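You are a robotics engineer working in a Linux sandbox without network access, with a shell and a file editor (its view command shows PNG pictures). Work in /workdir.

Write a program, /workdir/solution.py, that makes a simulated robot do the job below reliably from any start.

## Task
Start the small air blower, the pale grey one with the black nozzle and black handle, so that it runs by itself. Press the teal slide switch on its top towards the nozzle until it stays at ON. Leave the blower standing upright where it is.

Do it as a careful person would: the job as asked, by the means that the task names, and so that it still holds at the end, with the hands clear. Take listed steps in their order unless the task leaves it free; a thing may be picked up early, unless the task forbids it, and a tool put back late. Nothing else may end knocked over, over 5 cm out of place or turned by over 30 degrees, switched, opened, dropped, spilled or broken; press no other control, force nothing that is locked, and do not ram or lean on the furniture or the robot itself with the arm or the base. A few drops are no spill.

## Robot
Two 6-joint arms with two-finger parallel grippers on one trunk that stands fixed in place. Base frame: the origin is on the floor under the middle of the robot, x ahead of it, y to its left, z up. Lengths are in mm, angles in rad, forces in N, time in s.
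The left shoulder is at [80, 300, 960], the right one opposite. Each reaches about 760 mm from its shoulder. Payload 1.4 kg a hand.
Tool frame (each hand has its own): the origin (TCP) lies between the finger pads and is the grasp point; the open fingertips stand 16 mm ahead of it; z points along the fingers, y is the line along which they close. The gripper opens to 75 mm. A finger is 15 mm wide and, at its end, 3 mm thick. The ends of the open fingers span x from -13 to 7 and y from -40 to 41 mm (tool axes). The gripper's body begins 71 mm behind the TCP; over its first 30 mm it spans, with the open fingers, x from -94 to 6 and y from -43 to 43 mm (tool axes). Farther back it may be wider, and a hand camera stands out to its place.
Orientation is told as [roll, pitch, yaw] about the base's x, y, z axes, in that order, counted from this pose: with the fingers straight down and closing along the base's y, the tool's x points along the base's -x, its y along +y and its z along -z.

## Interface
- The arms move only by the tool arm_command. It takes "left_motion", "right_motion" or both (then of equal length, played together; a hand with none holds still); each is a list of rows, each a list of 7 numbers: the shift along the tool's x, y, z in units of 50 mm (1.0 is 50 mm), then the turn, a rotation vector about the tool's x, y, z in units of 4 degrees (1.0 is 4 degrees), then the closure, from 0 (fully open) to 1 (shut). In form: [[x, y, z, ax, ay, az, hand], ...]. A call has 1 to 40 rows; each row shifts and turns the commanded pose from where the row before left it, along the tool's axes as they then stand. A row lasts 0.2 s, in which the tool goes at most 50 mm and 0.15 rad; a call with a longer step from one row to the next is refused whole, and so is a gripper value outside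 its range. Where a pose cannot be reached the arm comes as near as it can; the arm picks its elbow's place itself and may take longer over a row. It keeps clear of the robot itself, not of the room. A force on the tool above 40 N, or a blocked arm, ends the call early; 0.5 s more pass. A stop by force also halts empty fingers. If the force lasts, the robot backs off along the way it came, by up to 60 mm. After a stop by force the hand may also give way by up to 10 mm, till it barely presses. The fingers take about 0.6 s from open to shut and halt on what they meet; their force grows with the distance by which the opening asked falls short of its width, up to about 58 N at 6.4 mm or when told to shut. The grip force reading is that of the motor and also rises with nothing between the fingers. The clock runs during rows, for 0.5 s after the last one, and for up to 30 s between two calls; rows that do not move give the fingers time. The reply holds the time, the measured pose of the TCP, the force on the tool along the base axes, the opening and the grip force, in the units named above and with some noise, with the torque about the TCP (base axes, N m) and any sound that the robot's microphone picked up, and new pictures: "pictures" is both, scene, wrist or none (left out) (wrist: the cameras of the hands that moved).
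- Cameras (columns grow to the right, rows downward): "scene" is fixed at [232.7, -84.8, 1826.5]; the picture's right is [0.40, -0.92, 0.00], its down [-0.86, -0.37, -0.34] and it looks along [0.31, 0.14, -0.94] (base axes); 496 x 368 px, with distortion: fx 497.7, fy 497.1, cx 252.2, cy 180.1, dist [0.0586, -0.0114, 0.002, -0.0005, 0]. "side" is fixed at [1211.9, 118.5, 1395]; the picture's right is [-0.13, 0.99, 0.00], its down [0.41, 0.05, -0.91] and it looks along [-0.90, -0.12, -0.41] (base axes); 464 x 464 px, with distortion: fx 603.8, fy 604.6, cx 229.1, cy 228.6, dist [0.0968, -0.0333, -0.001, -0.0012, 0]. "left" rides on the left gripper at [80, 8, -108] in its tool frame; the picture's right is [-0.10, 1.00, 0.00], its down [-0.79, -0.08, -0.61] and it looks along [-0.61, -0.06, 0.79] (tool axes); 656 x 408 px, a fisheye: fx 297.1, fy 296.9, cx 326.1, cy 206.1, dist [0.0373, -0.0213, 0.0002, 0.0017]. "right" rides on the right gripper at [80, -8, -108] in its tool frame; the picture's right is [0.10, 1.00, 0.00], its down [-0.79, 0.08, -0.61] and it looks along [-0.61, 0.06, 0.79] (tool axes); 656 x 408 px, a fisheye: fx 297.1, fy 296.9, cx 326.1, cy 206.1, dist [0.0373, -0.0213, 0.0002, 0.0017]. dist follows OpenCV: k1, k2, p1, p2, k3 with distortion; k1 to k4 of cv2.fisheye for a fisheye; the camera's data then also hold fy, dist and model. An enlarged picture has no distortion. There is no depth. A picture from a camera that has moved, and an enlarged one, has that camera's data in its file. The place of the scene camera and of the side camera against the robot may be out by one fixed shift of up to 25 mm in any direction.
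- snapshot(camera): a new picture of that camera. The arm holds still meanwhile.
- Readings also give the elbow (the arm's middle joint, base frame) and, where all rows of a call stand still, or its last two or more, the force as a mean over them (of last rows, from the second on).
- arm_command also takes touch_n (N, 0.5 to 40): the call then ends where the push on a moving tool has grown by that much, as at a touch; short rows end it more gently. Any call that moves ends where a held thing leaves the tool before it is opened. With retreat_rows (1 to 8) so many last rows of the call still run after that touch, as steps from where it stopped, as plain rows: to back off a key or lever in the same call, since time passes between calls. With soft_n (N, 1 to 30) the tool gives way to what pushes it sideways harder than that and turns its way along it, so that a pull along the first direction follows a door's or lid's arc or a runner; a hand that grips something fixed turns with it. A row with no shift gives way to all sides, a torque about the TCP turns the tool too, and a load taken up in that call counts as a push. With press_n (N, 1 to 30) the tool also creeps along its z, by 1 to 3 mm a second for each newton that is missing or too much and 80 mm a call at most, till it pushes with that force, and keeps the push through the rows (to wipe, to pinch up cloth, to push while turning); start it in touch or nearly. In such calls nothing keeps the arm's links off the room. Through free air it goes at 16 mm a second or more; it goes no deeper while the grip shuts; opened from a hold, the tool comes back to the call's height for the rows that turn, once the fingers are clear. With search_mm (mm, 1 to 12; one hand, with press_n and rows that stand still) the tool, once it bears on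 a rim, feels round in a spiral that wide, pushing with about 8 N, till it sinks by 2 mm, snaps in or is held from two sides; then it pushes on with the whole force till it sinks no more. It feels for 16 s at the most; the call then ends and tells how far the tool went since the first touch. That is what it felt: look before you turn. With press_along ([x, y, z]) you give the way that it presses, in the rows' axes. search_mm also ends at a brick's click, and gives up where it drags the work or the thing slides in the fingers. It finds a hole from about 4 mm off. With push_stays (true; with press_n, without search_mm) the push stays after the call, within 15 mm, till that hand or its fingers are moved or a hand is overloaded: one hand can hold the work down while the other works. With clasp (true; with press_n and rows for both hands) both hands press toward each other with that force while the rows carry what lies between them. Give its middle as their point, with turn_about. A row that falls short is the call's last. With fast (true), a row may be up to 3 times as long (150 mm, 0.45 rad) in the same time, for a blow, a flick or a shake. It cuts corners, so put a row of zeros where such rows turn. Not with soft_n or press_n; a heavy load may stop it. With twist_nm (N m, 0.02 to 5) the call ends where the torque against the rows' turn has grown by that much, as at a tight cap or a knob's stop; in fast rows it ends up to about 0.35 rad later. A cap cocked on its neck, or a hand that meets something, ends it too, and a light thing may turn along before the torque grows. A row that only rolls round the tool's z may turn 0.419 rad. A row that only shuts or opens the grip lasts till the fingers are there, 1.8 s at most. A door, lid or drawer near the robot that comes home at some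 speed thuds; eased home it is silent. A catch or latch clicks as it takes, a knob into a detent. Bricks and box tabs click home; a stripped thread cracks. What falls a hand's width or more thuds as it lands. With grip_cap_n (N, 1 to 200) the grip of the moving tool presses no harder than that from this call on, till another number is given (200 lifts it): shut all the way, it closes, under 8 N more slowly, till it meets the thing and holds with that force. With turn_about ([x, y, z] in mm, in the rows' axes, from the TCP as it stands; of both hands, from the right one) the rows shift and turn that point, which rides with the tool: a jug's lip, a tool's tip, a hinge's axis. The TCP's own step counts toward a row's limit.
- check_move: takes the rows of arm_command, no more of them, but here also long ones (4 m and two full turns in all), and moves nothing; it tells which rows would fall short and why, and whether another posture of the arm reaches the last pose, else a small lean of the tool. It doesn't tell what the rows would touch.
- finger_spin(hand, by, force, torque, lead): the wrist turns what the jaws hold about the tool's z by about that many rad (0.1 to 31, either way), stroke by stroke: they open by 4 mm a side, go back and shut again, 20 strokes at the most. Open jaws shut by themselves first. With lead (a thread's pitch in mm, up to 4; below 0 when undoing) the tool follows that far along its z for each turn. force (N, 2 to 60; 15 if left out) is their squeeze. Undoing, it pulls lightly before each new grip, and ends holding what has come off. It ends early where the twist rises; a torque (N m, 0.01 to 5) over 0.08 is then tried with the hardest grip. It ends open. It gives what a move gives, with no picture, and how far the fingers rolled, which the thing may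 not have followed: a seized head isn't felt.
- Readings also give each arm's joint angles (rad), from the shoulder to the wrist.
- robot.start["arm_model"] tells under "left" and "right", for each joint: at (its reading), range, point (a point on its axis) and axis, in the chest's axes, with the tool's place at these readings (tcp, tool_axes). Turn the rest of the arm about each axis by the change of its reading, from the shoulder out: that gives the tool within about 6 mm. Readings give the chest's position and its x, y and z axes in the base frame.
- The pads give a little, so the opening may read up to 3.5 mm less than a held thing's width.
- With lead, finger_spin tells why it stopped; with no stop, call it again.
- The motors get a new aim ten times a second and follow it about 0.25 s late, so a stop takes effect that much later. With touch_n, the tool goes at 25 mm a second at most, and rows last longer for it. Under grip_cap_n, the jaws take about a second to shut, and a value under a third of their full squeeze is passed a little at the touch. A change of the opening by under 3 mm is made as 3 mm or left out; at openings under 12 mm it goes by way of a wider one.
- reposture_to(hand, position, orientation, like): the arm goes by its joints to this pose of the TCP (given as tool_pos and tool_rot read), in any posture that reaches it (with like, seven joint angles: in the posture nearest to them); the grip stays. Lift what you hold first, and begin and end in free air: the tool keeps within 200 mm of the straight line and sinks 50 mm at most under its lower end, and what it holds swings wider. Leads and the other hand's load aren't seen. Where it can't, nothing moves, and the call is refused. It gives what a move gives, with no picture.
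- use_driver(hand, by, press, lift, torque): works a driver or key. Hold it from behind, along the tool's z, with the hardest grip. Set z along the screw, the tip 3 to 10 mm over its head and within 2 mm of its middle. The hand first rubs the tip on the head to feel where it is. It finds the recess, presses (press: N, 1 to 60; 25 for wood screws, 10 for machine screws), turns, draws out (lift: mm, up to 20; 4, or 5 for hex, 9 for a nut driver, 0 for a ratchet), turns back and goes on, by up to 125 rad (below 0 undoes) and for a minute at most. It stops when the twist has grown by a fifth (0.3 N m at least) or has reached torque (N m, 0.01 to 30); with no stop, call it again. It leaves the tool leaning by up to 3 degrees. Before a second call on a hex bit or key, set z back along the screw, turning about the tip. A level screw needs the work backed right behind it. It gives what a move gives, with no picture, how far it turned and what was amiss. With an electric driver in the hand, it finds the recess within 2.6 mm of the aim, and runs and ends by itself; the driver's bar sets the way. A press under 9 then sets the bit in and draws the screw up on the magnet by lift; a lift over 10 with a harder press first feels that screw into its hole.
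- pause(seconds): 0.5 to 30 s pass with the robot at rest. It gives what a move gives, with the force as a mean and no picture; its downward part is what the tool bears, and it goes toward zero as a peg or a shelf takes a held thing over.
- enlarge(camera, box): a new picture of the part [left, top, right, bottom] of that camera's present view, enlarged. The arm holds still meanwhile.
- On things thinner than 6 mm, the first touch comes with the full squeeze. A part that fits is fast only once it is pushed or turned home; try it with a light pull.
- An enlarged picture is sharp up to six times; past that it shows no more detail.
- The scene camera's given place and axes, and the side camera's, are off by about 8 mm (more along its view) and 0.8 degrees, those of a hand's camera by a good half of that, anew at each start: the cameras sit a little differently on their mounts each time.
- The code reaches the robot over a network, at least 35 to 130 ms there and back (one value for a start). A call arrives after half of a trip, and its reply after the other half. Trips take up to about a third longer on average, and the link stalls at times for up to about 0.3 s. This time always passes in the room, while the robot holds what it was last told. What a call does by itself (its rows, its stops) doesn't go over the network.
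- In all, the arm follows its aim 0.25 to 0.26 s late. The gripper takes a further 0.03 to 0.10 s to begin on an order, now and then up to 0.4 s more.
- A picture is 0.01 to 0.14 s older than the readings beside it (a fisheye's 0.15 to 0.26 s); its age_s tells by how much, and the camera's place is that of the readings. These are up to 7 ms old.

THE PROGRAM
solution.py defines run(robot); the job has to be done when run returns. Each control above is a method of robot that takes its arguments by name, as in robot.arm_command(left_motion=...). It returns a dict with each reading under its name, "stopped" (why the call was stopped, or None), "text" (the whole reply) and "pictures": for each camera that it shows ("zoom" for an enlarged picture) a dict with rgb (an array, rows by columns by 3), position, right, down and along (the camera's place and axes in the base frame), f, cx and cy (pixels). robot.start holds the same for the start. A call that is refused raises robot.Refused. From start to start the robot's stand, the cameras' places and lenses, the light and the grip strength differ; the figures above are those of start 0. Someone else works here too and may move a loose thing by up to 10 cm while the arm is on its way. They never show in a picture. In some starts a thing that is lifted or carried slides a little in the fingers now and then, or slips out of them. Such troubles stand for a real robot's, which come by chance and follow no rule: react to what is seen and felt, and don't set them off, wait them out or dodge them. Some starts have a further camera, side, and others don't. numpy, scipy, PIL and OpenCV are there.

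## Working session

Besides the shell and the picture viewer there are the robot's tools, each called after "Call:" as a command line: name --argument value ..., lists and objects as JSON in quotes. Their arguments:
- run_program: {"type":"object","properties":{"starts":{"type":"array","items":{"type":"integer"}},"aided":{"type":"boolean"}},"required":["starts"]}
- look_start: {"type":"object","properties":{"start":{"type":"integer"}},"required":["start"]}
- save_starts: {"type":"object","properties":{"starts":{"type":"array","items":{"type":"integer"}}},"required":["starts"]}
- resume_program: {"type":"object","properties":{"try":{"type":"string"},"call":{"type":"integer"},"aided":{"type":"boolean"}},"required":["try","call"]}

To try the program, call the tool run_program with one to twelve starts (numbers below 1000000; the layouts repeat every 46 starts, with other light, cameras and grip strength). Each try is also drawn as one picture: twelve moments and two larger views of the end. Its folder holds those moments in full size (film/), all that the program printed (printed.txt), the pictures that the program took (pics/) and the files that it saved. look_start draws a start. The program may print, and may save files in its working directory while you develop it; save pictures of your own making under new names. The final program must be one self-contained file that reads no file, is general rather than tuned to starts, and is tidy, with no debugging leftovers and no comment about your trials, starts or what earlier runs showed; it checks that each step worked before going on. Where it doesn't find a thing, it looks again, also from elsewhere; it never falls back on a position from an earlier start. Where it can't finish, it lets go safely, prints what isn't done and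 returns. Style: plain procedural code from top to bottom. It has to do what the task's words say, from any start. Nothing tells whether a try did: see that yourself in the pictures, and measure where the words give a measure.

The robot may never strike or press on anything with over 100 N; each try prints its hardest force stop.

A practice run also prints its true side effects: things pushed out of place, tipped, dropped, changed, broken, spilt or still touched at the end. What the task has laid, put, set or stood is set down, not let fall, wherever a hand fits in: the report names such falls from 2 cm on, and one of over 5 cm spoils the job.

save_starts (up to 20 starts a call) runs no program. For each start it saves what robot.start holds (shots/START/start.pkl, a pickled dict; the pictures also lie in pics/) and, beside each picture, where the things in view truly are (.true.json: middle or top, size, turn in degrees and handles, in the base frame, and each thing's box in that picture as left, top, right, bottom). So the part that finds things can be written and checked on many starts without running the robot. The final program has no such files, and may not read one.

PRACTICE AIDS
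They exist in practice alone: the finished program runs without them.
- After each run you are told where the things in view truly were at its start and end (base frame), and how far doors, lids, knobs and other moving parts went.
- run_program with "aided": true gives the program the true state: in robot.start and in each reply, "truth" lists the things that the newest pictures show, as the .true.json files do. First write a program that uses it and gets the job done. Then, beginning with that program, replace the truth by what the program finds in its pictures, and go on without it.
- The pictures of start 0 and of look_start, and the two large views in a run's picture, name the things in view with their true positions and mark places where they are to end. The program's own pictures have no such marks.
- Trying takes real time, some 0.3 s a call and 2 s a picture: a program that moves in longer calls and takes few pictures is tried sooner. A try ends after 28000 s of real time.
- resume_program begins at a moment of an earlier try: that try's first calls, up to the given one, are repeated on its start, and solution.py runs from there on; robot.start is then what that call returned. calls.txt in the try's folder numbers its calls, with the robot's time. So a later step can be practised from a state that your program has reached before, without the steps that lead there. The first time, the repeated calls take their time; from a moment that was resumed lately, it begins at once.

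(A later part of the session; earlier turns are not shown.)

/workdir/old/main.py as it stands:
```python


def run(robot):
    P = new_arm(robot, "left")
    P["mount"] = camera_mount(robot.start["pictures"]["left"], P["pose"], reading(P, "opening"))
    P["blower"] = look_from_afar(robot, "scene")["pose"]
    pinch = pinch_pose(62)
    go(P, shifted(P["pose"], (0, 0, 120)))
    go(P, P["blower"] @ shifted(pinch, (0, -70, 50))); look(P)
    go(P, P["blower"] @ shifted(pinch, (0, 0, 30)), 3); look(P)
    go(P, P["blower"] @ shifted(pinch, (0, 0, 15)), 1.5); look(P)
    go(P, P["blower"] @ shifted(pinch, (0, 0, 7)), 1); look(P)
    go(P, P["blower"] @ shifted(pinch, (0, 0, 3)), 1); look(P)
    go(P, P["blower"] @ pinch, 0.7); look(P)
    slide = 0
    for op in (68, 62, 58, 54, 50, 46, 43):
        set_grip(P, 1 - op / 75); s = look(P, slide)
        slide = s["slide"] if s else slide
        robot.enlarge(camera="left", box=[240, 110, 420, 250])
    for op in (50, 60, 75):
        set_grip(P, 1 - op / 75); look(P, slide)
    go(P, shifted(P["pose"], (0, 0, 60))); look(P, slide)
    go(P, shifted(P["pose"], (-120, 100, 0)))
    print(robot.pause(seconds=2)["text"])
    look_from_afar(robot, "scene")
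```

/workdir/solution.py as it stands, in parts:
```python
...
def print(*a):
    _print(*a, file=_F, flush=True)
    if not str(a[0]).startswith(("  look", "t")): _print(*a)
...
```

Call:
run_program --starts '[47,48,49,53]' --aided true

```text
start 47: the program ran to its end; ended at 106 s after 76 calls; force stops 0; side effects: none; picture: runs/020_start47/film.png
truly, at the start (base frame, mm): blower switch middle [620.0, 62.0, 918.0], slid to 0.0 (shut 0.0, open 12.0); air blower middle [620.0, 27.0, 837.0], turned -90.0 degrees; paper cup middle [795.0, -305.0, 794.0], turned -90.0 degrees; large clear cup middle [795.0, -190.0, 819.0], turned -90.0 degrees
truly, at the end (base frame, mm): blower switch middle [621.0, 53.0, 918.0], slid to 12.0 (shut 0.0, open 12.0); air blower middle [620.0, 30.0, 837.0], turned -92.0 degrees; paper cup middle [795.0, -305.0, 794.0], turned -90.0 degrees; large clear cup middle [795.0, -190.0, 819.0], turned -90.0 degrees
truly, parts that move: blower switch slides from 0 (shut) to 12 (open) mm: 0 at the start, 0 to 12 on the way, 12 at the end
STRADDLE True [-24.1  -0.7 157.4  49.   -0.6 140.3]
SHORT
STRADDLE True [-22.1   0.8 156.4  51.    0.9 139.5]
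PRESS True
STRADDLE True [-24.5   0.6 157.2  48.5   0.4 140. ]
PRESS True
Done: the blower stands upright with its switch at ON.

start 48: the program ran to its end; ended at 92 s after 78 calls; force stops 0; side effects: none; picture: runs/020_start48/film.png
truly, at the start (base frame, mm): blower switch middle [570.0, 62.0, 918.0], slid to 0.0 (shut 0.0, open 12.0); air blower middle [570.0, 27.0, 837.0], turned -90.0 degrees; paper cup middle [745.0, -305.0, 794.0], turned -90.0 degrees; large clear cup middle [745.0, -190.0, 819.0], turned -90.0 degrees; magenta paint cup middle [730.0, 546.0, 813.0], turned -90.0 degrees; paper cup middle [730.0, 546.0, 794.0], turned -90.0 degrees; sponge middle [745.0, -60.0, 776.0]
truly, at the end (base frame, mm): blower switch middle [570.0, 52.0, 918.0], slid to 12.0 (shut 0.0, open 12.0); air blower middle [570.0, 29.0, 837.0], turned -90.0 degrees; paper cup middle [745.0, -305.0, 794.0], turned -90.0 degrees; large clear cup middle [745.0, -190.0, 819.0], turned -90.0 degrees; toothpick middle [779.0, 191.0, 761.0], turned -94.0 degrees; magenta paint cup middle [730.0, 546.0, 813.0], turned -90.0 degrees; paper cup middle [730.0, 546.0, 794.0], turned -90.0 degrees; sponge middle [745.0, -60.0, 776.0]
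truly, parts that move: blower switch slides from 0 (shut) to 12 (open) mm: 0 at the start, 0 to 12 on the way, 12 at the end
STRADDLE True [-23.1   0.4 157.   49.9   0.6 140.2]
SHORT
STRADDLE True [-22.2   0.1 156.5  50.9   1.  139.9]
PRESS True
STRADDLE True [-22.1   1.6 155.8  51.    2.1 139.4]
PRESS True
Done: the blower stands upright with its switch at ON.

start 49: the program ran to its end; ended at 88 s after 74 calls; force stops 0; side effects: none; picture: runs/020_start49/film.png
truly, at the start (base frame, mm): blower switch middle [520.0, 12.0, 918.0], slid to 0.0 (shut 0.0, open 12.0); large clear cup middle [695.0, -240.0, 819.0], turned -90.0 degrees; paper cup middle [695.0, -355.0, 794.0], turned -90.0 degrees; air blower middle [520.0, -23.0, 837.0], turned -90.0 degrees; magenta paint cup middle [680.0, 496.0, 813.0], turned -90.0 degrees; paper cup middle [680.0, 496.0, 794.0], turned -90.0 degrees; sponge middle [695.0, -110.0, 776.0]; plastic cup middle [800.0, -350.0, 807.0], turned -90.0 degrees; teal paint cup middle [684.0, 595.0, 813.0], turned -90.0 degrees; paper cup middle [684.0, 596.0, 794.0], turned -90.0 degrees; white paint cup middle [830.0, -250.0, 807.0], turned -90.0 degrees
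truly, at the end (base frame, mm): blower switch middle [521.0, 2.0, 918.0], slid to 12.0 (shut 0.0, open 12.0); large clear cup middle [695.0, -240.0, 819.0], turned -90.0 degrees; paper cup middle [695.0, -355.0, 794.0], turned -90.0 degrees; air blower middle [521.0, -21.0, 837.0], turned -90.0 degrees; magenta paint cup middle [680.0, 496.0, 813.0], turned -90.0 degrees; paper cup middle [680.0, 496.0, 794.0], turned -90.0 degrees; sponge middle [695.0, -110.0, 776.0]; plastic cup middle [800.0, -350.0, 807.0], turned -90.0 degrees; teal paint cup middle [684.0, 595.0, 813.0], turned -90.0 degrees; paper cup middle [684.0, 596.0, 794.0], turned -90.0 degrees; white paint cup middle [830.0, -250.0, 807.0], turned -90.0 degrees
truly, parts that move: blower switch slides from 0 (shut) to 12 (open) mm: 0 at the start, 0 to 12 on the way, 12 at the end
STRADDLE True [-24.7   0.9 158.   48.2   1.5 140.5]
SHORT
STRADDLE True [-21.8   1.1 157.   51.2   1.3 139.9]
PRESS True
STRADDLE True [-22.4   3.  156.3  50.7   2.7 139.6]
PRESS True
Done: the blower stands upright with its switch at ON.

start 53: the program ran to its end; ended at 89 s after 82 calls; force stops 0; side effects: none; picture: runs/020_start53/film.png
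truly, at the start (base frame, mm): blower switch middle [570.0, 62.0, 918.0], slid to 0.0 (shut 0.0, open 12.0); air blower middle [570.0, 27.0, 837.0], turned -90.0 degrees; paper cup middle [745.0, -305.0, 794.0], turned -90.0 degrees; large clear cup middle [745.0, -190.0, 819.0], turned -90.0 degrees; magenta paint cup middle [730.0, 546.0, 813.0], turned -90.0 degrees; paper cup middle [730.0, 546.0, 794.0], turned -90.0 degrees; sponge middle [745.0, -60.0, 776.0]
truly, at the end (base frame, mm): blower switch middle [570.0, 51.0, 918.0], slid to 12.0 (shut 0.0, open 12.0); air blower middle [570.0, 28.0, 837.0], turned -91.0 degrees; paper cup middle [745.0, -305.0, 794.0], turned -90.0 degrees; large clear cup middle [745.0, -190.0, 819.0], turned -90.0 degrees; toothpick middle [779.0, 191.0, 761.0], turned -94.0 degrees; magenta paint cup middle [730.0, 546.0, 813.0], turned -90.0 degrees; paper cup middle [730.0, 546.0, 794.0], turned -90.0 degrees; sponge middle [745.0, -60.0, 776.0]
truly, parts that move: blower switch slides from 0 (shut) to 12 (open) mm: 0 at the start, 0 to 12 on the way, 12 at the end
STRADDLE True [-26.3   2.6 157.1  46.8   2.5 140.2]
SHORT
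STRADDLE True [-22.4   0.3 156.8  50.8   0.6 140.2]
PRESS True
STRADDLE True [-21.8   1.7 155.9  51.4   1.8 139.6]
PRESS True
Done: the blower stands upright with its switch at ON.
```

```bash
cd /workdir && cat core.py motion.py main.py > solution.py && python - <<'E'
import ast,re,collections
src=open('/workdir/solution.py').read(); t=ast.parse(src)
names=[n.name for n in t.body if isinstance(n,(ast.FunctionDef,ast.ClassDef))]
for n in t.body:
    if isinstance(n,ast.Assign):
        names+=[x.id for x in ast.walk(n.targets[0]) if isinstance(x,ast.Name)]
    if isinstance(n,(ast.Import,ast.ImportFrom)): names+= [a.asname or a.name for a in n.names]
used=collections.Counter(x.id for x in ast.walk(t) if isinstance(x,ast.Name) and isinstance(x.ctx,ast.Load))
print('unused:',[n for n in names if not used[n]], 'lines',src.count('\n'), re.findall(r'\bopen\(|truth|pickle|start \d|trial',src))
E
md5sum solution.py
```

```text
unused: ['run'] lines 640 []
4efc147bd3c15a90e36f0512d86297a6  solution.py
```

Call:
run_program --starts '[9201,18402,27603,36804,46005,552010,552011,690012,690013,828014,920031,966020]' --aided false

```text
start 9201: the program ran to its end; ended at 49 s after 34 calls; force stops 0; side effects: none; picture: runs/021_start9201/film.png
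truly, at the start (base frame, mm): blower switch middle [620.0, 62.0, 918.0], slid to 0.0 (shut 0.0, open 12.0); air blower middle [620.0, 27.0, 837.0], turned -90.0 degrees; paper cup middle [795.0, -305.0, 794.0], turned -90.0 degrees; large clear cup middle [795.0, -190.0, 819.0], turned -90.0 degrees
truly, at the end (base frame, mm): blower switch middle [620.0, 51.0, 918.0], slid to 12.0 (shut 0.0, open 12.0); air blower middle [619.0, 28.0, 837.0], turned -92.0 degrees; paper cup middle [795.0, -305.0, 794.0], turned -90.0 degrees; large clear cup middle [795.0, -190.0, 819.0], turned -90.0 degrees
truly, parts that move: blower switch slides from 0 (shut) to 12 (open) mm: 0 at the start, 0 to 12 on the way, 12 at the end
Done: the blower stands upright with its switch at ON.

start 18402: the program ran to its end; ended at 41 s after 32 calls; force stops 0; side effects: none; picture: runs/021_start18402/film.png
truly, at the start (base frame, mm): blower switch middle [570.0, 62.0, 918.0], slid to 0.0 (shut 0.0, open 12.0); air blower middle [570.0, 27.0, 837.0], turned -90.0 degrees; paper cup middle [745.0, -305.0, 794.0], turned -90.0 degrees; large clear cup middle [745.0, -190.0, 819.0], turned -90.0 degrees; toothpick middle [779.0, 191.0, 761.0], turned -94.0 degrees; magenta paint cup middle [730.0, 546.0, 813.0], turned -90.0 degrees; paper cup middle [730.0, 546.0, 794.0], turned -90.0 degrees; sponge middle [745.0, -60.0, 776.0]
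truly, at the end (base frame, mm): blower switch middle [570.0, 53.0, 918.0], slid to 12.0 (shut 0.0, open 12.0); air blower middle [570.0, 30.0, 837.0], turned -91.0 degrees; paper cup middle [745.0, -305.0, 794.0], turned -90.0 degrees; large clear cup middle [745.0, -190.0, 819.0], turned -90.0 degrees; toothpick middle [779.0, 191.0, 761.0], turned -94.0 degrees; magenta paint cup middle [730.0, 546.0, 813.0], turned -90.0 degrees; paper cup middle [730.0, 546.0, 794.0], turned -90.0 degrees; sponge middle [745.0, -60.0, 776.0]
truly, parts that move: blower switch slides from 0 (shut) to 12 (open) mm: 0 at the start, 0 to 12 on the way, 12 at the end
Done: the blower stands upright with its switch at ON.

start 27603: the program ran to its end; ended at 44 s after 36 calls; force stops 0; side effects: none; picture: runs/021_start27603/film.png
truly, at the start (base frame, mm): blower switch middle [520.0, 12.0, 918.0], slid to 0.0 (shut 0.0, open 12.0); large clear cup middle [695.0, -240.0, 819.0], turned -90.0 degrees; paper cup middle [695.0, -355.0, 794.0], turned -90.0 degrees; air blower middle [520.0, -23.0, 837.0], turned -90.0 degrees; magenta paint cup middle [680.0, 496.0, 813.0], turned -90.0 degrees; paper cup middle [680.0, 496.0, 794.0], turned -90.0 degrees; sponge middle [695.0, -110.0, 776.0]; plastic cup middle [800.0, -350.0, 807.0], turned -90.0 degrees; teal paint cup middle [684.0, 595.0, 813.0], turned -90.0 degrees; paper cup middle [684.0, 596.0, 794.0], turned -90.0 degrees; white paint cup middle [830.0, -250.0, 807.0], turned -90.0 degrees
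truly, at the end (base frame, mm): blower switch middle [520.0, 2.0, 918.0], slid to 12.0 (shut 0.0, open 12.0); large clear cup middle [695.0, -240.0, 819.0], turned -90.0 degrees; paper cup middle [695.0, -355.0, 794.0], turned -90.0 degrees; air blower middle [520.0, -21.0, 837.0], turned -90.0 degrees; magenta paint cup middle [680.0, 496.0, 813.0], turned -90.0 degrees; paper cup middle [680.0, 496.0, 794.0], turned -90.0 degrees; sponge middle [695.0, -110.0, 776.0]; plastic cup middle [800.0, -350.0, 807.0], turned -90.0 degrees; teal paint cup middle [684.0, 595.0, 813.0], turned -90.0 degrees; paper cup middle [684.0, 596.0, 794.0], turned -90.0 degrees; white paint cup middle [830.0, -250.0, 807.0], turned -90.0 degrees
truly, parts that move: blower switch slides from 0 (shut) to 12 (open) mm: 0 at the start, 0 to 12 on the way, 12 at the end
Done: the blower stands upright with its switch at ON.

start 36804: the program ran to its end; ended at 45 s after 38 calls; force stops 0; side effects: none; picture: runs/021_start36804/film.png
truly, at the start (base frame, mm): blower switch middle [570.0, 12.0, 918.0], slid to 0.0 (shut 0.0, open 12.0); air blower middle [570.0, -23.0, 837.0], turned -90.0 degrees; large clear cup middle [745.0, -240.0, 819.0], turned -90.0 degrees; paper cup middle [745.0, -355.0, 794.0], turned -90.0 degrees; magenta paint cup middle [730.0, 496.0, 813.0], turned -90.0 degrees; paper cup middle [730.0, 496.0, 794.0], turned -90.0 degrees; sponge middle [745.0, -110.0, 776.0]
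truly, at the end (base frame, mm): blower switch middle [570.0, 3.0, 918.0], slid to 12.0 (shut 0.0, open 12.0); air blower middle [570.0, -20.0, 837.0], turned -91.0 degrees; large clear cup middle [745.0, -240.0, 819.0], turned -90.0 degrees; paper cup middle [745.0, -355.0, 794.0], turned -90.0 degrees; magenta paint cup middle [730.0, 496.0, 813.0], turned -90.0 degrees; paper cup middle [730.0, 496.0, 794.0], turned -90.0 degrees; sponge middle [745.0, -110.0, 776.0]
truly, parts that move: blower switch slides from 0 (shut) to 12 (open) mm: 0 at the start, 0 to 12 on the way, 12 at the end
Done: the blower stands upright with its switch at ON.

start 46005: the program ran to its end; ended at 43 s after 30 calls; force stops 0; side effects: none; picture: runs/021_start46005/film.png
truly, at the start (base frame, mm): blower switch middle [620.0, 12.0, 918.0], slid to 0.0 (shut 0.0, open 12.0); air blower middle [620.0, -23.0, 837.0], turned -90.0 degrees; large clear cup middle [795.0, -240.0, 819.0], turned -90.0 degrees; paper cup middle [795.0, -355.0, 794.0], turned -90.0 degrees; magenta paint cup middle [780.0, 496.0, 813.0], turned -90.0 degrees; paper cup middle [780.0, 496.0, 794.0], turned -90.0 degrees
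truly, at the end (base frame, mm): blower switch middle [621.0, 1.0, 918.0], slid to 12.0 (shut 0.0, open 12.0); air blower middle [621.0, -22.0, 837.0], turned -90.0 degrees; large clear cup middle [795.0, -240.0, 819.0], turned -90.0 degrees; paper cup middle [795.0, -355.0, 794.0], turned -90.0 degrees; magenta paint cup middle [780.0, 496.0, 813.0], turned -90.0 degrees; paper cup middle [780.0, 496.0, 794.0], turned -90.0 degrees
truly, parts that move: blower switch slides from 0 (shut) to 12 (open) mm: 0 at the start, 0 to 12 on the way, 12 at the end
Done: the blower stands upright with its switch at ON.

start 552010: the program ran to its end; ended at 41 s after 30 calls; force stops 0; side effects: none; picture: runs/021_start552010/film.png
truly, at the start (base frame, mm): blower switch middle [620.0, 12.0, 918.0], slid to 0.0 (shut 0.0, open 12.0); air blower middle [620.0, -23.0, 837.0], turned -90.0 degrees; large clear cup middle [795.0, -240.0, 819.0], turned -90.0 degrees; paper cup middle [795.0, -355.0, 794.0], turned -90.0 degrees; magenta paint cup middle [780.0, 496.0, 813.0], turned -90.0 degrees; paper cup middle [780.0, 496.0, 794.0], turned -90.0 degrees
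truly, at the end (base frame, mm): blower switch middle [620.0, 2.0, 918.0], slid to 12.0 (shut 0.0, open 12.0); air blower middle [620.0, -21.0, 837.0], turned -90.0 degrees; large clear cup middle [795.0, -240.0, 819.0], turned -90.0 degrees; paper cup middle [795.0, -355.0, 794.0], turned -90.0 degrees; magenta paint cup middle [780.0, 496.0, 813.0], turned -90.0 degrees; paper cup middle [780.0, 496.0, 794.0], turned -90.0 degrees
truly, parts that move: blower switch slides from 0 (shut) to 12 (open) mm: 0 at the start, 0 to 12 on the way, 12 at the end
Done: the blower stands upright with its switch at ON.

start 552011: the program ran to its end; ended at 43 s after 30 calls; force stops 0; side effects: none; picture: runs/021_start552011/film.png
truly, at the start (base frame, mm): blower switch middle [620.0, 62.0, 918.0], slid to 0.0 (shut 0.0, open 12.0); air blower middle [620.0, 27.0, 837.0], turned -90.0 degrees; paper cup middle [795.0, -305.0, 794.0], turned -90.0 degrees; large clear cup middle [795.0, -190.0, 819.0], turned -90.0 degrees
truly, at the end (base frame, mm): blower switch middle [620.0, 51.0, 918.0], slid to 12.0 (shut 0.0, open 12.0); air blower middle [620.0, 28.0, 837.0], turned -90.0 degrees; paper cup middle [795.0, -305.0, 794.0], turned -90.0 degrees; large clear cup middle [795.0, -190.0, 819.0], turned -90.0 degrees
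truly, parts that move: blower switch slides from 0 (shut) to 12 (open) mm: 0 at the start, 0 to 12 on the way, 12 at the end
Done: the blower stands upright with its switch at ON.

start 690012: the program ran to its end; ended at 43 s after 30 calls; force stops 0; side effects: none; picture: runs/021_start690012/film.png
truly, at the start (base frame, mm): blower switch middle [570.0, 62.0, 918.0], slid to 0.0 (shut 0.0, open 12.0); air blower middle [570.0, 27.0, 837.0], turned -90.0 degrees; paper cup middle [745.0, -305.0, 794.0], turned -90.0 degrees; large clear cup middle [745.0, -190.0, 819.0], turned -90.0 degrees; magenta paint cup middle [730.0, 546.0, 813.0], turned -90.0 degrees; paper cup middle [730.0, 546.0, 794.0], turned -90.0 degrees; sponge middle [745.0, -60.0, 776.0]
truly, at the end (base frame, mm): blower switch middle [570.0, 53.0, 918.0], slid to 12.0 (shut 0.0, open 12.0); air blower middle [570.0, 30.0, 837.0], turned -90.0 degrees; paper cup middle [745.0, -305.0, 794.0], turned -90.0 degrees; large clear cup middle [745.0, -190.0, 819.0], turned -90.0 degrees; magenta paint cup middle [730.0, 546.0, 813.0], turned -90.0 degrees; paper cup middle [730.0, 546.0, 794.0], turned -90.0 degrees; sponge middle [745.0, -60.0, 776.0]
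truly, parts that move: blower switch slides from 0 (shut) to 12 (open) mm: 0 at the start, 0 to 12 on the way, 12 at the end
Done: the blower stands upright with its switch at ON.

start 690013: the program ran to its end; ended at 44 s after 32 calls; force stops 0; side effects: none; picture: runs/021_start690013/film.png
truly, at the start (base frame, mm): blower switch middle [520.0, 12.0, 918.0], slid to 0.0 (shut 0.0, open 12.0); large clear cup middle [695.0, -240.0, 819.0], turned -90.0 degrees; paper cup middle [695.0, -355.0, 794.0], turned -90.0 degrees; air blower middle [520.0, -23.0, 837.0], turned -90.0 degrees; magenta paint cup middle [680.0, 496.0, 813.0], turned -90.0 degrees; paper cup middle [680.0, 496.0, 794.0], turned -90.0 degrees; sponge middle [695.0, -110.0, 776.0]; plastic cup middle [800.0, -350.0, 807.0], turned -90.0 degrees; teal paint cup middle [684.0, 595.0, 813.0], turned -90.0 degrees; paper cup middle [684.0, 596.0, 794.0], turned -90.0 degrees; white paint cup middle [830.0, -250.0, 807.0], turned -90.0 degrees
truly, at the end (base frame, mm): blower switch middle [520.0, 1.0, 918.0], slid to 12.0 (shut 0.0, open 12.0); large clear cup middle [695.0, -240.0, 819.0], turned -90.0 degrees; paper cup middle [695.0, -355.0, 794.0], turned -90.0 degrees; air blower middle [521.0, -22.0, 837.0], turned -90.0 degrees; magenta paint cup middle [680.0, 496.0, 813.0], turned -90.0 degrees; paper cup middle [680.0, 496.0, 794.0], turned -90.0 degrees; sponge middle [695.0, -110.0, 776.0]; plastic cup middle [800.0, -350.0, 807.0], turned -90.0 degrees; teal paint cup middle [684.0, 595.0, 813.0], turned -90.0 degrees; paper cup middle [684.0, 596.0, 794.0], turned -90.0 degrees; white paint cup middle [830.0, -250.0, 807.0], turned -90.0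 degrees
truly, parts that move: blower switch slides from 0 (shut) to 12 (open) mm: 0 at the start, 0 to 12 on the way, 12 at the end
Done: the blower stands upright with its switch at ON.

start 828014: the program ran to its end; ended at 43 s after 32 calls; force stops 0; side effects: none; picture: runs/021_start828014/film.png
truly, at the start (base frame, mm): blower switch middle [570.0, 12.0, 918.0], slid to 0.0 (shut 0.0, open 12.0); air blower middle [570.0, -23.0, 837.0], turned -90.0 degrees; large clear cup middle [745.0, -240.0, 819.0], turned -90.0 degrees; paper cup middle [745.0, -355.0, 794.0], turned -90.0 degrees; magenta paint cup middle [730.0, 496.0, 813.0], turned -90.0 degrees; paper cup middle [730.0, 496.0, 794.0], turned -90.0 degrees; sponge middle [745.0, -110.0, 776.0]
truly, at the end (base frame, mm): blower switch middle [571.0, 1.0, 918.0], slid to 12.0 (shut 0.0, open 12.0); air blower middle [571.0, -22.0, 837.0], turned -90.0 degrees; large clear cup middle [745.0, -240.0, 819.0], turned -90.0 degrees; paper cup middle [745.0, -355.0, 794.0], turned -90.0 degrees; magenta paint cup middle [730.0, 496.0, 813.0], turned -90.0 degrees; paper cup middle [730.0, 496.0, 794.0], turned -90.0 degrees; sponge middle [745.0, -110.0, 776.0]; toothpick middle [779.0, 141.0, 761.0], turned -94.0 degrees
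truly, parts that move: blower switch slides from 0 (shut) to 12 (open) mm: 0 at the start, 0 to 12 on the way, 12 at the end
Done: the blower stands upright with its switch at ON.

start 920031: the program ran to its end; ended at 42 s after 32 calls; force stops 0; side effects: none; picture: runs/021_start920031/film.png
truly, at the start (base frame, mm): blower switch middle [520.0, 12.0, 918.0], slid to 0.0 (shut 0.0, open 12.0); large clear cup middle [695.0, -240.0, 819.0], turned -90.0 degrees; paper cup middle [695.0, -355.0, 794.0], turned -90.0 degrees; air blower middle [520.0, -23.0, 837.0], turned -90.0 degrees; magenta paint cup middle [680.0, 496.0, 813.0], turned -90.0 degrees; paper cup middle [680.0, 496.0, 794.0], turned -90.0 degrees; sponge middle [695.0, -110.0, 776.0]; plastic cup middle [800.0, -350.0, 807.0], turned -90.0 degrees; teal paint cup middle [684.0, 595.0, 813.0], turned -90.0 degrees; paper cup middle [684.0, 596.0, 794.0], turned -90.0 degrees; white paint cup middle [830.0, -250.0, 807.0], turned -90.0 degrees
truly, at the end (base frame, mm): blower switch middle [520.0, 4.0, 918.0], slid to 12.0 (shut 0.0, open 12.0); large clear cup middle [695.0, -240.0, 819.0], turned -90.0 degrees; paper cup middle [695.0, -355.0, 794.0], turned -90.0 degrees; air blower middle [520.0, -19.0, 837.0], turned -90.0 degrees; magenta paint cup middle [680.0, 496.0, 813.0], turned -90.0 degrees; paper cup middle [680.0, 496.0, 794.0], turned -90.0 degrees; sponge middle [695.0, -110.0, 776.0]; toothpick middle [729.0, 141.0, 761.0], turned -94.0 degrees; plastic cup middle [800.0, -350.0, 807.0], turned -90.0 degrees; teal paint cup middle [684.0, 595.0, 813.0], turned -90.0 degrees; paper cup middle [684.0, 596.0, 794.0], turned -90.0 degrees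; white paint cup middle [830.0, -250.0, 807.0], turned -90.0 degrees
truly, parts that move: blower switch slides from 0 (shut) to 12 (open) mm: 0 at the start, 0 to 12 on the way, 12 at the end
Done: the blower stands upright with its switch at ON.

start 966020: the program ran to its end; ended at 47 s after 36 calls; force stops 0; side effects: none; picture: runs/021_start966020/film.png
truly, at the start (base frame, mm): blower switch middle [620.0, 12.0, 918.0], slid to 0.0 (shut 0.0, open 12.0); air blower middle [620.0, -23.0, 837.0], turned -90.0 degrees; large clear cup middle [795.0, -240.0, 819.0], turned -90.0 degrees; paper cup middle [795.0, -355.0, 794.0], turned -90.0 degrees; magenta paint cup middle [780.0, 496.0, 813.0], turned -90.0 degrees; paper cup middle [780.0, 496.0, 794.0], turned -90.0 degrees
truly, at the end (base frame, mm): blower switch middle [620.0, 3.0, 918.0], slid to 12.0 (shut 0.0, open 12.0); air blower middle [620.0, -20.0, 837.0], turned -90.0 degrees; large clear cup middle [795.0, -240.0, 819.0], turned -90.0 degrees; paper cup middle [795.0, -355.0, 794.0], turned -90.0 degrees; magenta paint cup middle [780.0, 496.0, 813.0], turned -90.0 degrees; paper cup middle [780.0, 496.0, 794.0], turned -90.0 degrees
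truly, parts that move: blower switch slides from 0 (shut) to 12 (open) mm: 0 at the start, 0 to 12 on the way, 12 at the end
Done: the blower stands upright with its switch at ON.
```

Call:
run_program --starts '[7331,81244,123457,234568,345679,456781,567892,678903,789014,890125,901236,999983]' --aided false

```text
start 7331: the program ran to its end; ended at 45 s after 30 calls; force stops 0; side effects: none; picture: runs/022_start7331/film.png
truly, at the start (base frame, mm): blower switch middle [570.0, 62.0, 918.0], slid to 0.0 (shut 0.0, open 12.0); air blower middle [570.0, 27.0, 837.0], turned -90.0 degrees; paper cup middle [745.0, -305.0, 794.0], turned -90.0 degrees; large clear cup middle [745.0, -190.0, 819.0], turned -90.0 degrees; magenta paint cup middle [730.0, 546.0, 813.0], turned -90.0 degrees; paper cup middle [730.0, 546.0, 794.0], turned -90.0 degrees; sponge middle [745.0, -60.0, 776.0]
truly, at the end (base frame, mm): blower switch middle [570.0, 53.0, 918.0], slid to 12.0 (shut 0.0, open 12.0); air blower middle [570.0, 30.0, 837.0], turned -90.0 degrees; paper cup middle [745.0, -305.0, 794.0], turned -90.0 degrees; large clear cup middle [745.0, -190.0, 819.0], turned -90.0 degrees; magenta paint cup middle [730.0, 546.0, 813.0], turned -90.0 degrees; paper cup middle [730.0, 546.0, 794.0], turned -90.0 degrees; sponge middle [745.0, -60.0, 776.0]
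truly, parts that move: blower switch slides from 0 (shut) to 12 (open) mm: 0 at the start, 0 to 12 on the way, 12 at the end
Done: the blower stands upright with its switch at ON.

start 81244: the program ran to its end; ended at 44 s after 36 calls; force stops 0; side effects: none; picture: runs/022_start81244/film.png
truly, at the start (base frame, mm): blower switch middle [520.0, 12.0, 918.0], slid to 0.0 (shut 0.0, open 12.0); large clear cup middle [695.0, -240.0, 819.0], turned -90.0 degrees; paper cup middle [695.0, -355.0, 794.0], turned -90.0 degrees; air blower middle [520.0, -23.0, 837.0], turned -90.0 degrees; magenta paint cup middle [680.0, 496.0, 813.0], turned -90.0 degrees; paper cup middle [680.0, 496.0, 794.0], turned -90.0 degrees; sponge middle [695.0, -110.0, 776.0]; plastic cup middle [800.0, -350.0, 807.0], turned -90.0 degrees; teal paint cup middle [684.0, 595.0, 813.0], turned -90.0 degrees; paper cup middle [684.0, 596.0, 794.0], turned -90.0 degrees; white paint cup middle [830.0, -250.0, 807.0], turned -90.0 degrees
truly, at the end (base frame, mm): blower switch middle [521.0, 3.0, 918.0], slid to 12.0 (shut 0.0, open 12.0); large clear cup middle [695.0, -240.0, 819.0], turned -90.0 degrees; paper cup middle [695.0, -355.0, 794.0], turned -90.0 degrees; air blower middle [520.0, -20.0, 837.0], turned -90.0 degrees; magenta paint cup middle [680.0, 496.0, 813.0], turned -90.0 degrees; paper cup middle [680.0, 496.0, 794.0], turned -90.0 degrees; sponge middle [695.0, -110.0, 776.0]; plastic cup middle [800.0, -350.0, 807.0], turned -90.0 degrees; teal paint cup middle [684.0, 595.0, 813.0], turned -90.0 degrees; paper cup middle [684.0, 596.0, 794.0], turned -90.0 degrees; white paint cup middle [830.0, -250.0, 807.0], turned -90.0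 degrees
truly, parts that move: blower switch slides from 0 (shut) to 12 (open) mm: 0 at the start, 0 to 12 on the way, 12 at the end
Done: the blower stands upright with its switch at ON.

start 123457: the program ran to its end; ended at 46 s after 38 calls; force stops 0; side effects: none; picture: runs/022_start123457/film.png
truly, at the start (base frame, mm): blower switch middle [570.0, 12.0, 918.0], slid to 0.0 (shut 0.0, open 12.0); air blower middle [570.0, -23.0, 837.0], turned -90.0 degrees; large clear cup middle [745.0, -240.0, 819.0], turned -90.0 degrees; paper cup middle [745.0, -355.0, 794.0], turned -90.0 degrees; magenta paint cup middle [730.0, 496.0, 813.0], turned -90.0 degrees; paper cup middle [730.0, 496.0, 794.0], turned -90.0 degrees; sponge middle [745.0, -110.0, 776.0]
truly, at the end (base frame, mm): blower switch middle [571.0, 3.0, 918.0], slid to 12.0 (shut 0.0, open 12.0); air blower middle [571.0, -20.0, 837.0], turned -89.0 degrees; large clear cup middle [745.0, -240.0, 819.0], turned -90.0 degrees; paper cup middle [745.0, -355.0, 794.0], turned -90.0 degrees; magenta paint cup middle [730.0, 496.0, 813.0], turned -90.0 degrees; paper cup middle [730.0, 496.0, 794.0], turned -90.0 degrees; sponge middle [745.0, -110.0, 776.0]
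truly, parts that move: blower switch slides from 0 (shut) to 12 (open) mm: 0 at the start, 0 to 12 on the way, 12 at the end
Done: the blower stands upright with its switch at ON.

start 234568: the program ran to its end; ended at 42 s after 34 calls; force stops 0; side effects: none; picture: runs/022_start234568/film.png
truly, at the start (base frame, mm): blower switch middle [570.0, 12.0, 918.0], slid to 0.0 (shut 0.0, open 12.0); air blower middle [570.0, -23.0, 837.0], turned -90.0 degrees; large clear cup middle [745.0, -240.0, 819.0], turned -90.0 degrees; paper cup middle [745.0, -355.0, 794.0], turned -90.0 degrees; magenta paint cup middle [730.0, 496.0, 813.0], turned -90.0 degrees; paper cup middle [730.0, 496.0, 794.0], turned -90.0 degrees; sponge middle [745.0, -110.0, 776.0]
truly, at the end (base frame, mm): blower switch middle [570.0, 2.0, 918.0], slid to 12.0 (shut 0.0, open 12.0); air blower middle [570.0, -21.0, 837.0], turned -90.0 degrees; large clear cup middle [745.0, -240.0, 819.0], turned -90.0 degrees; paper cup middle [745.0, -355.0, 794.0], turned -90.0 degrees; magenta paint cup middle [730.0, 496.0, 813.0], turned -90.0 degrees; paper cup middle [730.0, 496.0, 794.0], turned -90.0 degrees; sponge middle [745.0, -110.0, 776.0]
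truly, parts that move: blower switch slides from 0 (shut) to 12 (open) mm: 0 at the start, 0 to 12 on the way, 12 at the end
Done: the blower stands upright with its switch at ON.

start 345679: the program ran to its end; ended at 42 s after 30 calls; force stops 0; side effects: none; picture: runs/022_start345679/film.png
truly, at the start (base frame, mm): blower switch middle [570.0, 12.0, 918.0], slid to 0.0 (shut 0.0, open 12.0); air blower middle [570.0, -23.0, 837.0], turned -90.0 degrees; large clear cup middle [745.0, -240.0, 819.0], turned -90.0 degrees; paper cup middle [745.0, -355.0, 794.0], turned -90.0 degrees; magenta paint cup middle [730.0, 496.0, 813.0], turned -90.0 degrees; paper cup middle [730.0, 496.0, 794.0], turned -90.0 degrees; sponge middle [745.0, -110.0, 776.0]
truly, at the end (base frame, mm): blower switch middle [571.0, 3.0, 918.0], slid to 12.0 (shut 0.0, open 12.0); air blower middle [571.0, -20.0, 837.0], turned -91.0 degrees; large clear cup middle [745.0, -240.0, 819.0], turned -90.0 degrees; paper cup middle [745.0, -355.0, 794.0], turned -90.0 degrees; magenta paint cup middle [730.0, 496.0, 813.0], turned -90.0 degrees; paper cup middle [730.0, 496.0, 794.0], turned -90.0 degrees; sponge middle [745.0, -110.0, 776.0]; toothpick middle [779.0, 141.0, 761.0], turned -94.0 degrees
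truly, parts that move: blower switch slides from 0 (shut) to 12 (open) mm: 0 at the start, 0 to 12 on the way, 12 at the end
Done: the blower stands upright with its switch at ON.

start 456781: the program ran to its end; ended at 56 s after 40 calls; force stops 0; side effects: none; picture: runs/022_start456781/film.png
truly, at the start (base frame, mm): blower switch middle [620.0, 62.0, 918.0], slid to 0.0 (shut 0.0, open 12.0); air blower middle [620.0, 27.0, 837.0], turned -90.0 degrees; paper cup middle [795.0, -305.0, 794.0], turned -90.0 degrees; large clear cup middle [795.0, -190.0, 819.0], turned -90.0 degrees
truly, at the end (base frame, mm): blower switch middle [620.0, 49.0, 918.0], slid to 12.0 (shut 0.0, open 12.0); air blower middle [620.0, 26.0, 837.0], turned -91.0 degrees; paper cup middle [795.0, -305.0, 794.0], turned -90.0 degrees; large clear cup middle [795.0, -190.0, 819.0], turned -90.0 degrees
truly, parts that move: blower switch slides from 0 (shut) to 12 (open) mm: 0 at the start, 0 to 12 on the way, 12 at the end
Done: the blower stands upright with its switch at ON.

start 567892: the program ran to its end; ended at 51 s after 40 calls; force stops 0; side effects: none; picture: runs/022_start567892/film.png
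truly, at the start (base frame, mm): blower switch middle [570.0, 62.0, 918.0], slid to 0.0 (shut 0.0, open 12.0); air blower middle [570.0, 27.0, 837.0], turned -90.0 degrees; paper cup middle [745.0, -305.0, 794.0], turned -90.0 degrees; large clear cup middle [745.0, -190.0, 819.0], turned -90.0 degrees; magenta paint cup middle [730.0, 546.0, 813.0], turned -90.0 degrees; paper cup middle [730.0, 546.0, 794.0], turned -90.0 degrees; sponge middle [745.0, -60.0, 776.0]
truly, at the end (base frame, mm): blower switch middle [570.0, 51.0, 918.0], slid to 12.0 (shut 0.0, open 12.0); air blower middle [571.0, 28.0, 837.0], turned -90.0 degrees; paper cup middle [745.0, -305.0, 794.0], turned -90.0 degrees; large clear cup middle [745.0, -190.0, 819.0], turned -90.0 degrees; magenta paint cup middle [730.0, 546.0, 813.0], turned -90.0 degrees; paper cup middle [730.0, 546.0, 794.0], turned -90.0 degrees; sponge middle [745.0, -60.0, 776.0]
truly, parts that move: blower switch slides from 0 (shut) to 12 (open) mm: 0 at the start, 0 to 12 on the way, 12 at the end
Done: the blower stands upright with its switch at ON.

start 678903: the program ran to its end; ended at 40 s after 30 calls; force stops 0; side effects: none; picture: runs/022_start678903/film.png
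truly, at the start (base frame, mm): blower switch middle [570.0, 12.0, 918.0], slid to 0.0 (shut 0.0, open 12.0); air blower middle [570.0, -23.0, 837.0], turned -90.0 degrees; large clear cup middle [745.0, -240.0, 819.0], turned -90.0 degrees; paper cup middle [745.0, -355.0, 794.0], turned -90.0 degrees; magenta paint cup middle [730.0, 496.0, 813.0], turned -90.0 degrees; paper cup middle [730.0, 496.0, 794.0], turned -90.0 degrees; sponge middle [745.0, -110.0, 776.0]
truly, at the end (base frame, mm): blower switch middle [570.0, 1.0, 918.0], slid to 12.0 (shut 0.0, open 12.0); air blower middle [570.0, -22.0, 837.0], turned -90.0 degrees; large clear cup middle [745.0, -240.0, 819.0], turned -90.0 degrees; paper cup middle [745.0, -355.0, 794.0], turned -90.0 degrees; magenta paint cup middle [730.0, 496.0, 813.0], turned -90.0 degrees; paper cup middle [730.0, 496.0, 794.0], turned -90.0 degrees; sponge middle [745.0, -110.0, 776.0]
truly, parts that move: blower switch slides from 0 (shut) to 12 (open) mm: 0 at the start, 0 to 12 on the way, 12 at the end
Done: the blower stands upright with its switch at ON.

start 789014: the program ran to its end; ended at 38 s after 28 calls; force stops 0; side effects: none; picture: runs/022_start789014/film.png
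truly, at the start (base frame, mm): blower switch middle [570.0, 62.0, 918.0], slid to 0.0 (shut 0.0, open 12.0); air blower middle [570.0, 27.0, 837.0], turned -90.0 degrees; paper cup middle [745.0, -305.0, 794.0], turned -90.0 degrees; large clear cup middle [745.0, -190.0, 819.0], turned -90.0 degrees; magenta paint cup middle [730.0, 546.0, 813.0], turned -90.0 degrees; paper cup middle [730.0, 546.0, 794.0], turned -90.0 degrees; sponge middle [745.0, -60.0, 776.0]
truly, at the end (base frame, mm): blower switch middle [570.0, 51.0, 918.0], slid to 12.0 (shut 0.0, open 12.0); air blower middle [570.0, 28.0, 837.0], turned -90.0 degrees; paper cup middle [745.0, -305.0, 794.0], turned -90.0 degrees; large clear cup middle [745.0, -190.0, 819.0], turned -90.0 degrees; toothpick middle [779.0, 191.0, 761.0], turned -94.0 degrees; magenta paint cup middle [730.0, 546.0, 813.0], turned -90.0 degrees; paper cup middle [730.0, 546.0, 794.0], turned -90.0 degrees; sponge middle [745.0, -60.0, 776.0]
truly, parts that move: blower switch slides from 0 (shut) to 12 (open) mm: 0 at the start, 0 to 12 on the way, 12 at the end
Done: the blower stands upright with its switch at ON.

start 890125: the program ran to its end; ended at 43 s after 30 calls; force stops 0; side effects: none; picture: runs/022_start890125/film.png
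truly, at the start (base frame, mm): blower switch middle [620.0, 12.0, 918.0], slid to 0.0 (shut 0.0, open 12.0); air blower middle [620.0, -23.0, 837.0], turned -90.0 degrees; large clear cup middle [795.0, -240.0, 819.0], turned -90.0 degrees; paper cup middle [795.0, -355.0, 794.0], turned -90.0 degrees; magenta paint cup middle [780.0, 496.0, 813.0], turned -90.0 degrees; paper cup middle [780.0, 496.0, 794.0], turned -90.0 degrees
truly, at the end (base frame, mm): blower switch middle [620.0, 1.0, 918.0], slid to 12.0 (shut 0.0, open 12.0); air blower middle [620.0, -22.0, 837.0], turned -90.0 degrees; large clear cup middle [795.0, -240.0, 819.0], turned -90.0 degrees; paper cup middle [795.0, -355.0, 794.0], turned -90.0 degrees; magenta paint cup middle [780.0, 496.0, 813.0], turned -90.0 degrees; paper cup middle [780.0, 496.0, 794.0], turned -90.0 degrees
truly, parts that move: blower switch slides from 0 (shut) to 12 (open) mm: 0 at the start, 0 to 12 on the way, 12 at the end
Done: the blower stands upright with its switch at ON.

start 901236: the program ran to its end; ended at 43 s after 32 calls; force stops 0; side effects: none; picture: runs/022_start901236/film.png
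truly, at the start (base frame, mm): blower switch middle [570.0, 12.0, 918.0], slid to 0.0 (shut 0.0, open 12.0); air blower middle [570.0, -23.0, 837.0], turned -90.0 degrees; large clear cup middle [745.0, -240.0, 819.0], turned -90.0 degrees; paper cup middle [745.0, -355.0, 794.0], turned -90.0 degrees; magenta paint cup middle [730.0, 496.0, 813.0], turned -90.0 degrees; paper cup middle [730.0, 496.0, 794.0], turned -90.0 degrees; sponge middle [745.0, -110.0, 776.0]
truly, at the end (base frame, mm): blower switch middle [570.0, 1.0, 918.0], slid to 12.0 (shut 0.0, open 12.0); air blower middle [570.0, -22.0, 837.0], turned -90.0 degrees; large clear cup middle [745.0, -240.0, 819.0], turned -90.0 degrees; paper cup middle [745.0, -355.0, 794.0], turned -90.0 degrees; magenta paint cup middle [730.0, 496.0, 813.0], turned -90.0 degrees; paper cup middle [730.0, 496.0, 794.0], turned -90.0 degrees; sponge middle [745.0, -110.0, 776.0]
truly, parts that move: blower switch slides from 0 (shut) to 12 (open) mm: 0 at the start, 0 to 12 on the way, 12 at the end
Done: the blower stands upright with its switch at ON.

start 999983: the program ran to its end; ended at 43 s after 32 calls; force stops 0; side effects: none; picture: runs/022_start999983/film.png
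truly, at the start (base frame, mm): blower switch middle [570.0, 12.0, 918.0], slid to 0.0 (shut 0.0, open 12.0); air blower middle [570.0, -23.0, 837.0], turned -90.0 degrees; large clear cup middle [745.0, -240.0, 819.0], turned -90.0 degrees; paper cup middle [745.0, -355.0, 794.0], turned -90.0 degrees; magenta paint cup middle [730.0, 496.0, 813.0], turned -90.0 degrees; paper cup middle [730.0, 496.0, 794.0], turned -90.0 degrees; sponge middle [745.0, -110.0, 776.0]
truly, at the end (base frame, mm): blower switch middle [570.0, 2.0, 918.0], slid to 12.0 (shut 0.0, open 12.0); air blower middle [570.0, -21.0, 837.0], turned -91.0 degrees; large clear cup middle [745.0, -240.0, 819.0], turned -90.0 degrees; paper cup middle [745.0, -355.0, 794.0], turned -90.0 degrees; magenta paint cup middle [730.0, 496.0, 813.0], turned -90.0 degrees; paper cup middle [730.0, 496.0, 794.0], turned -90.0 degrees; sponge middle [745.0, -110.0, 776.0]; toothpick middle [779.0, 141.0, 761.0], turned -94.0 degrees
truly, parts that move: blower switch slides from 0 (shut) to 12 (open) mm: 0 at the start, 0 to 12 on the way, 12 at the end
Done: the blower stands upright with its switch at ON.
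```

```bash
cd /workdir && md5sum solution.py && python - <<'E'
import glob,cv2,numpy as np
ims=[]
for d in sorted(glob.glob('runs/02[12]_start*')):
    z=sorted(glob.glob(d+'/pics/*zoom.png'))
    pair=[cv2.resize(cv2.imread(f),(200,200)) for f in (z[0],z[-1])]
    im=np.hstack(pair); cv2.putText(im,d.split('start')[1],(4,16),0,0.55,(0,255,0),2); ims.append(cv2.copyMakeBorder(im,2,2,4,4,0))
cv2.imwrite('v.png',np.vstack([np.hstack(ims[i:i+4]) for i in range(0,len(ims),4)]))
E
cat runs/02[12]_start*/printed.txt | sort | uniq -c
```

```text
4efc147bd3c15a90e36f0512d86297a6  solution.py
     24 Done: the blower stands upright with its switch at ON.
```

View /workdir/v.png

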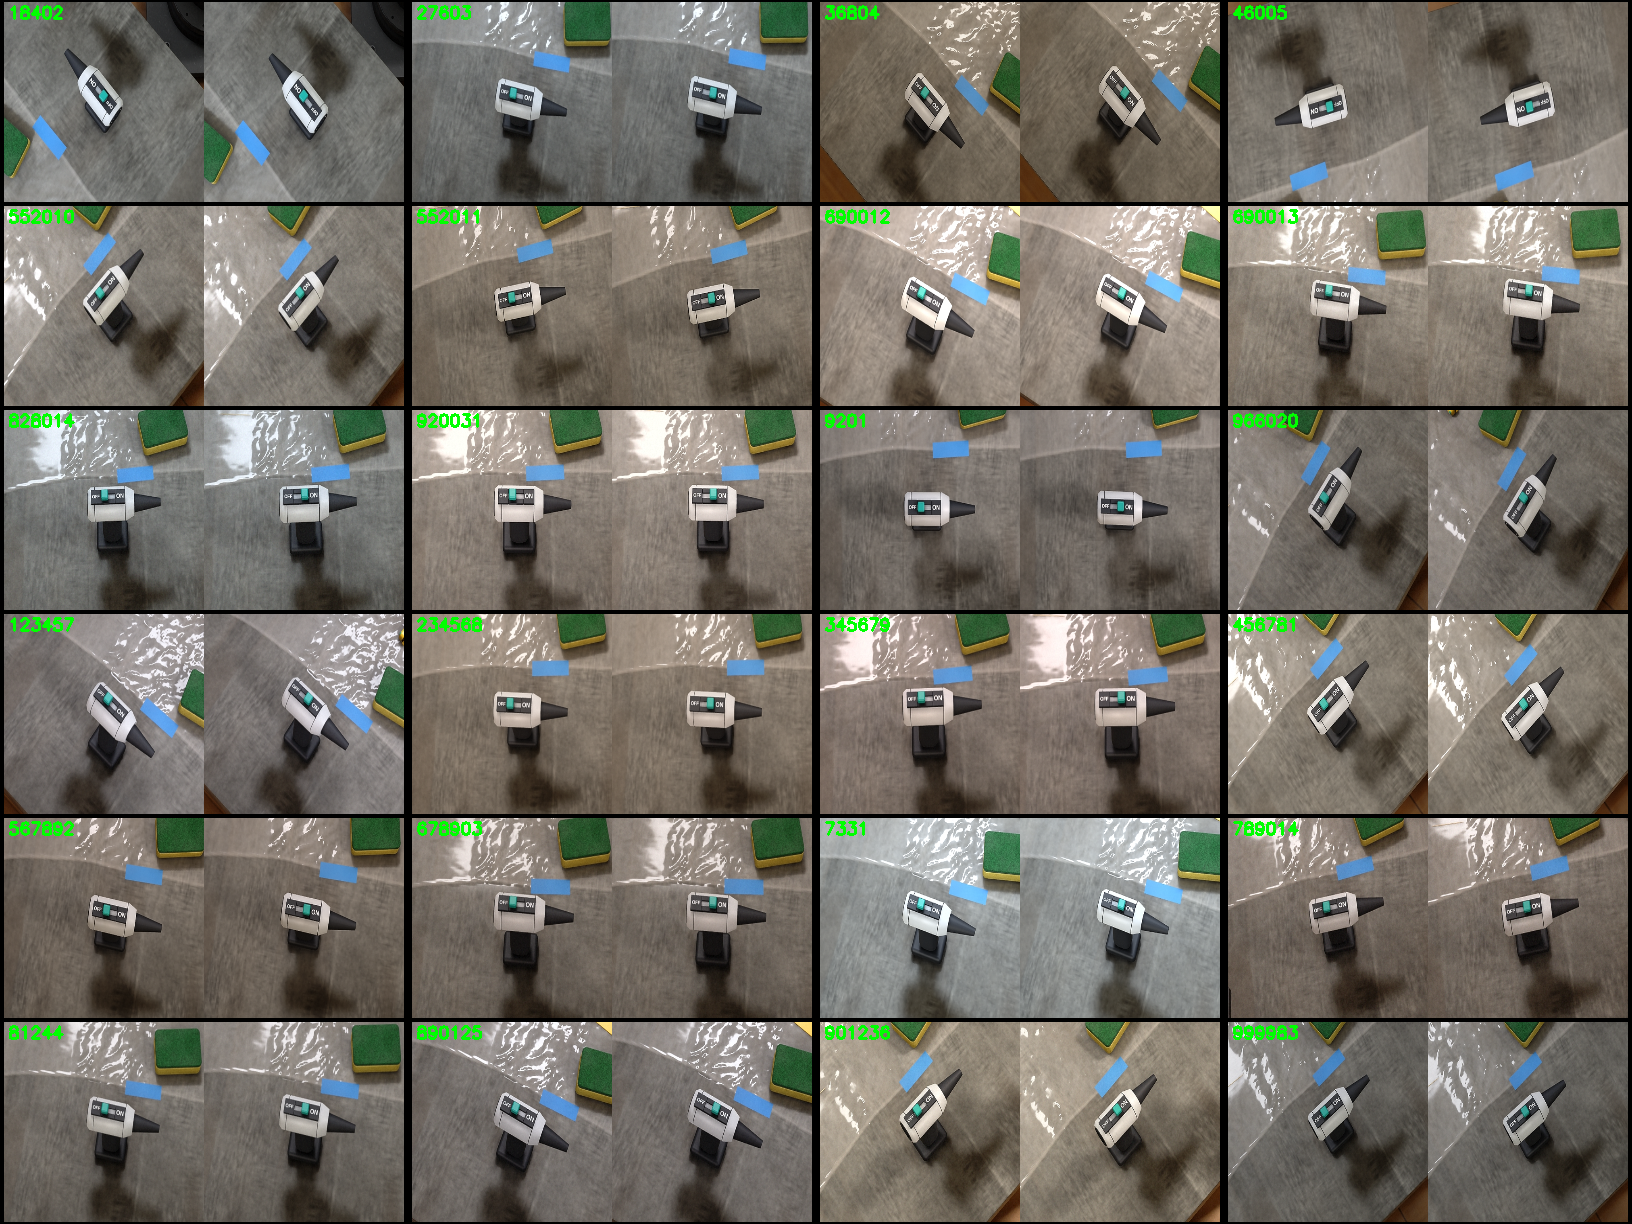

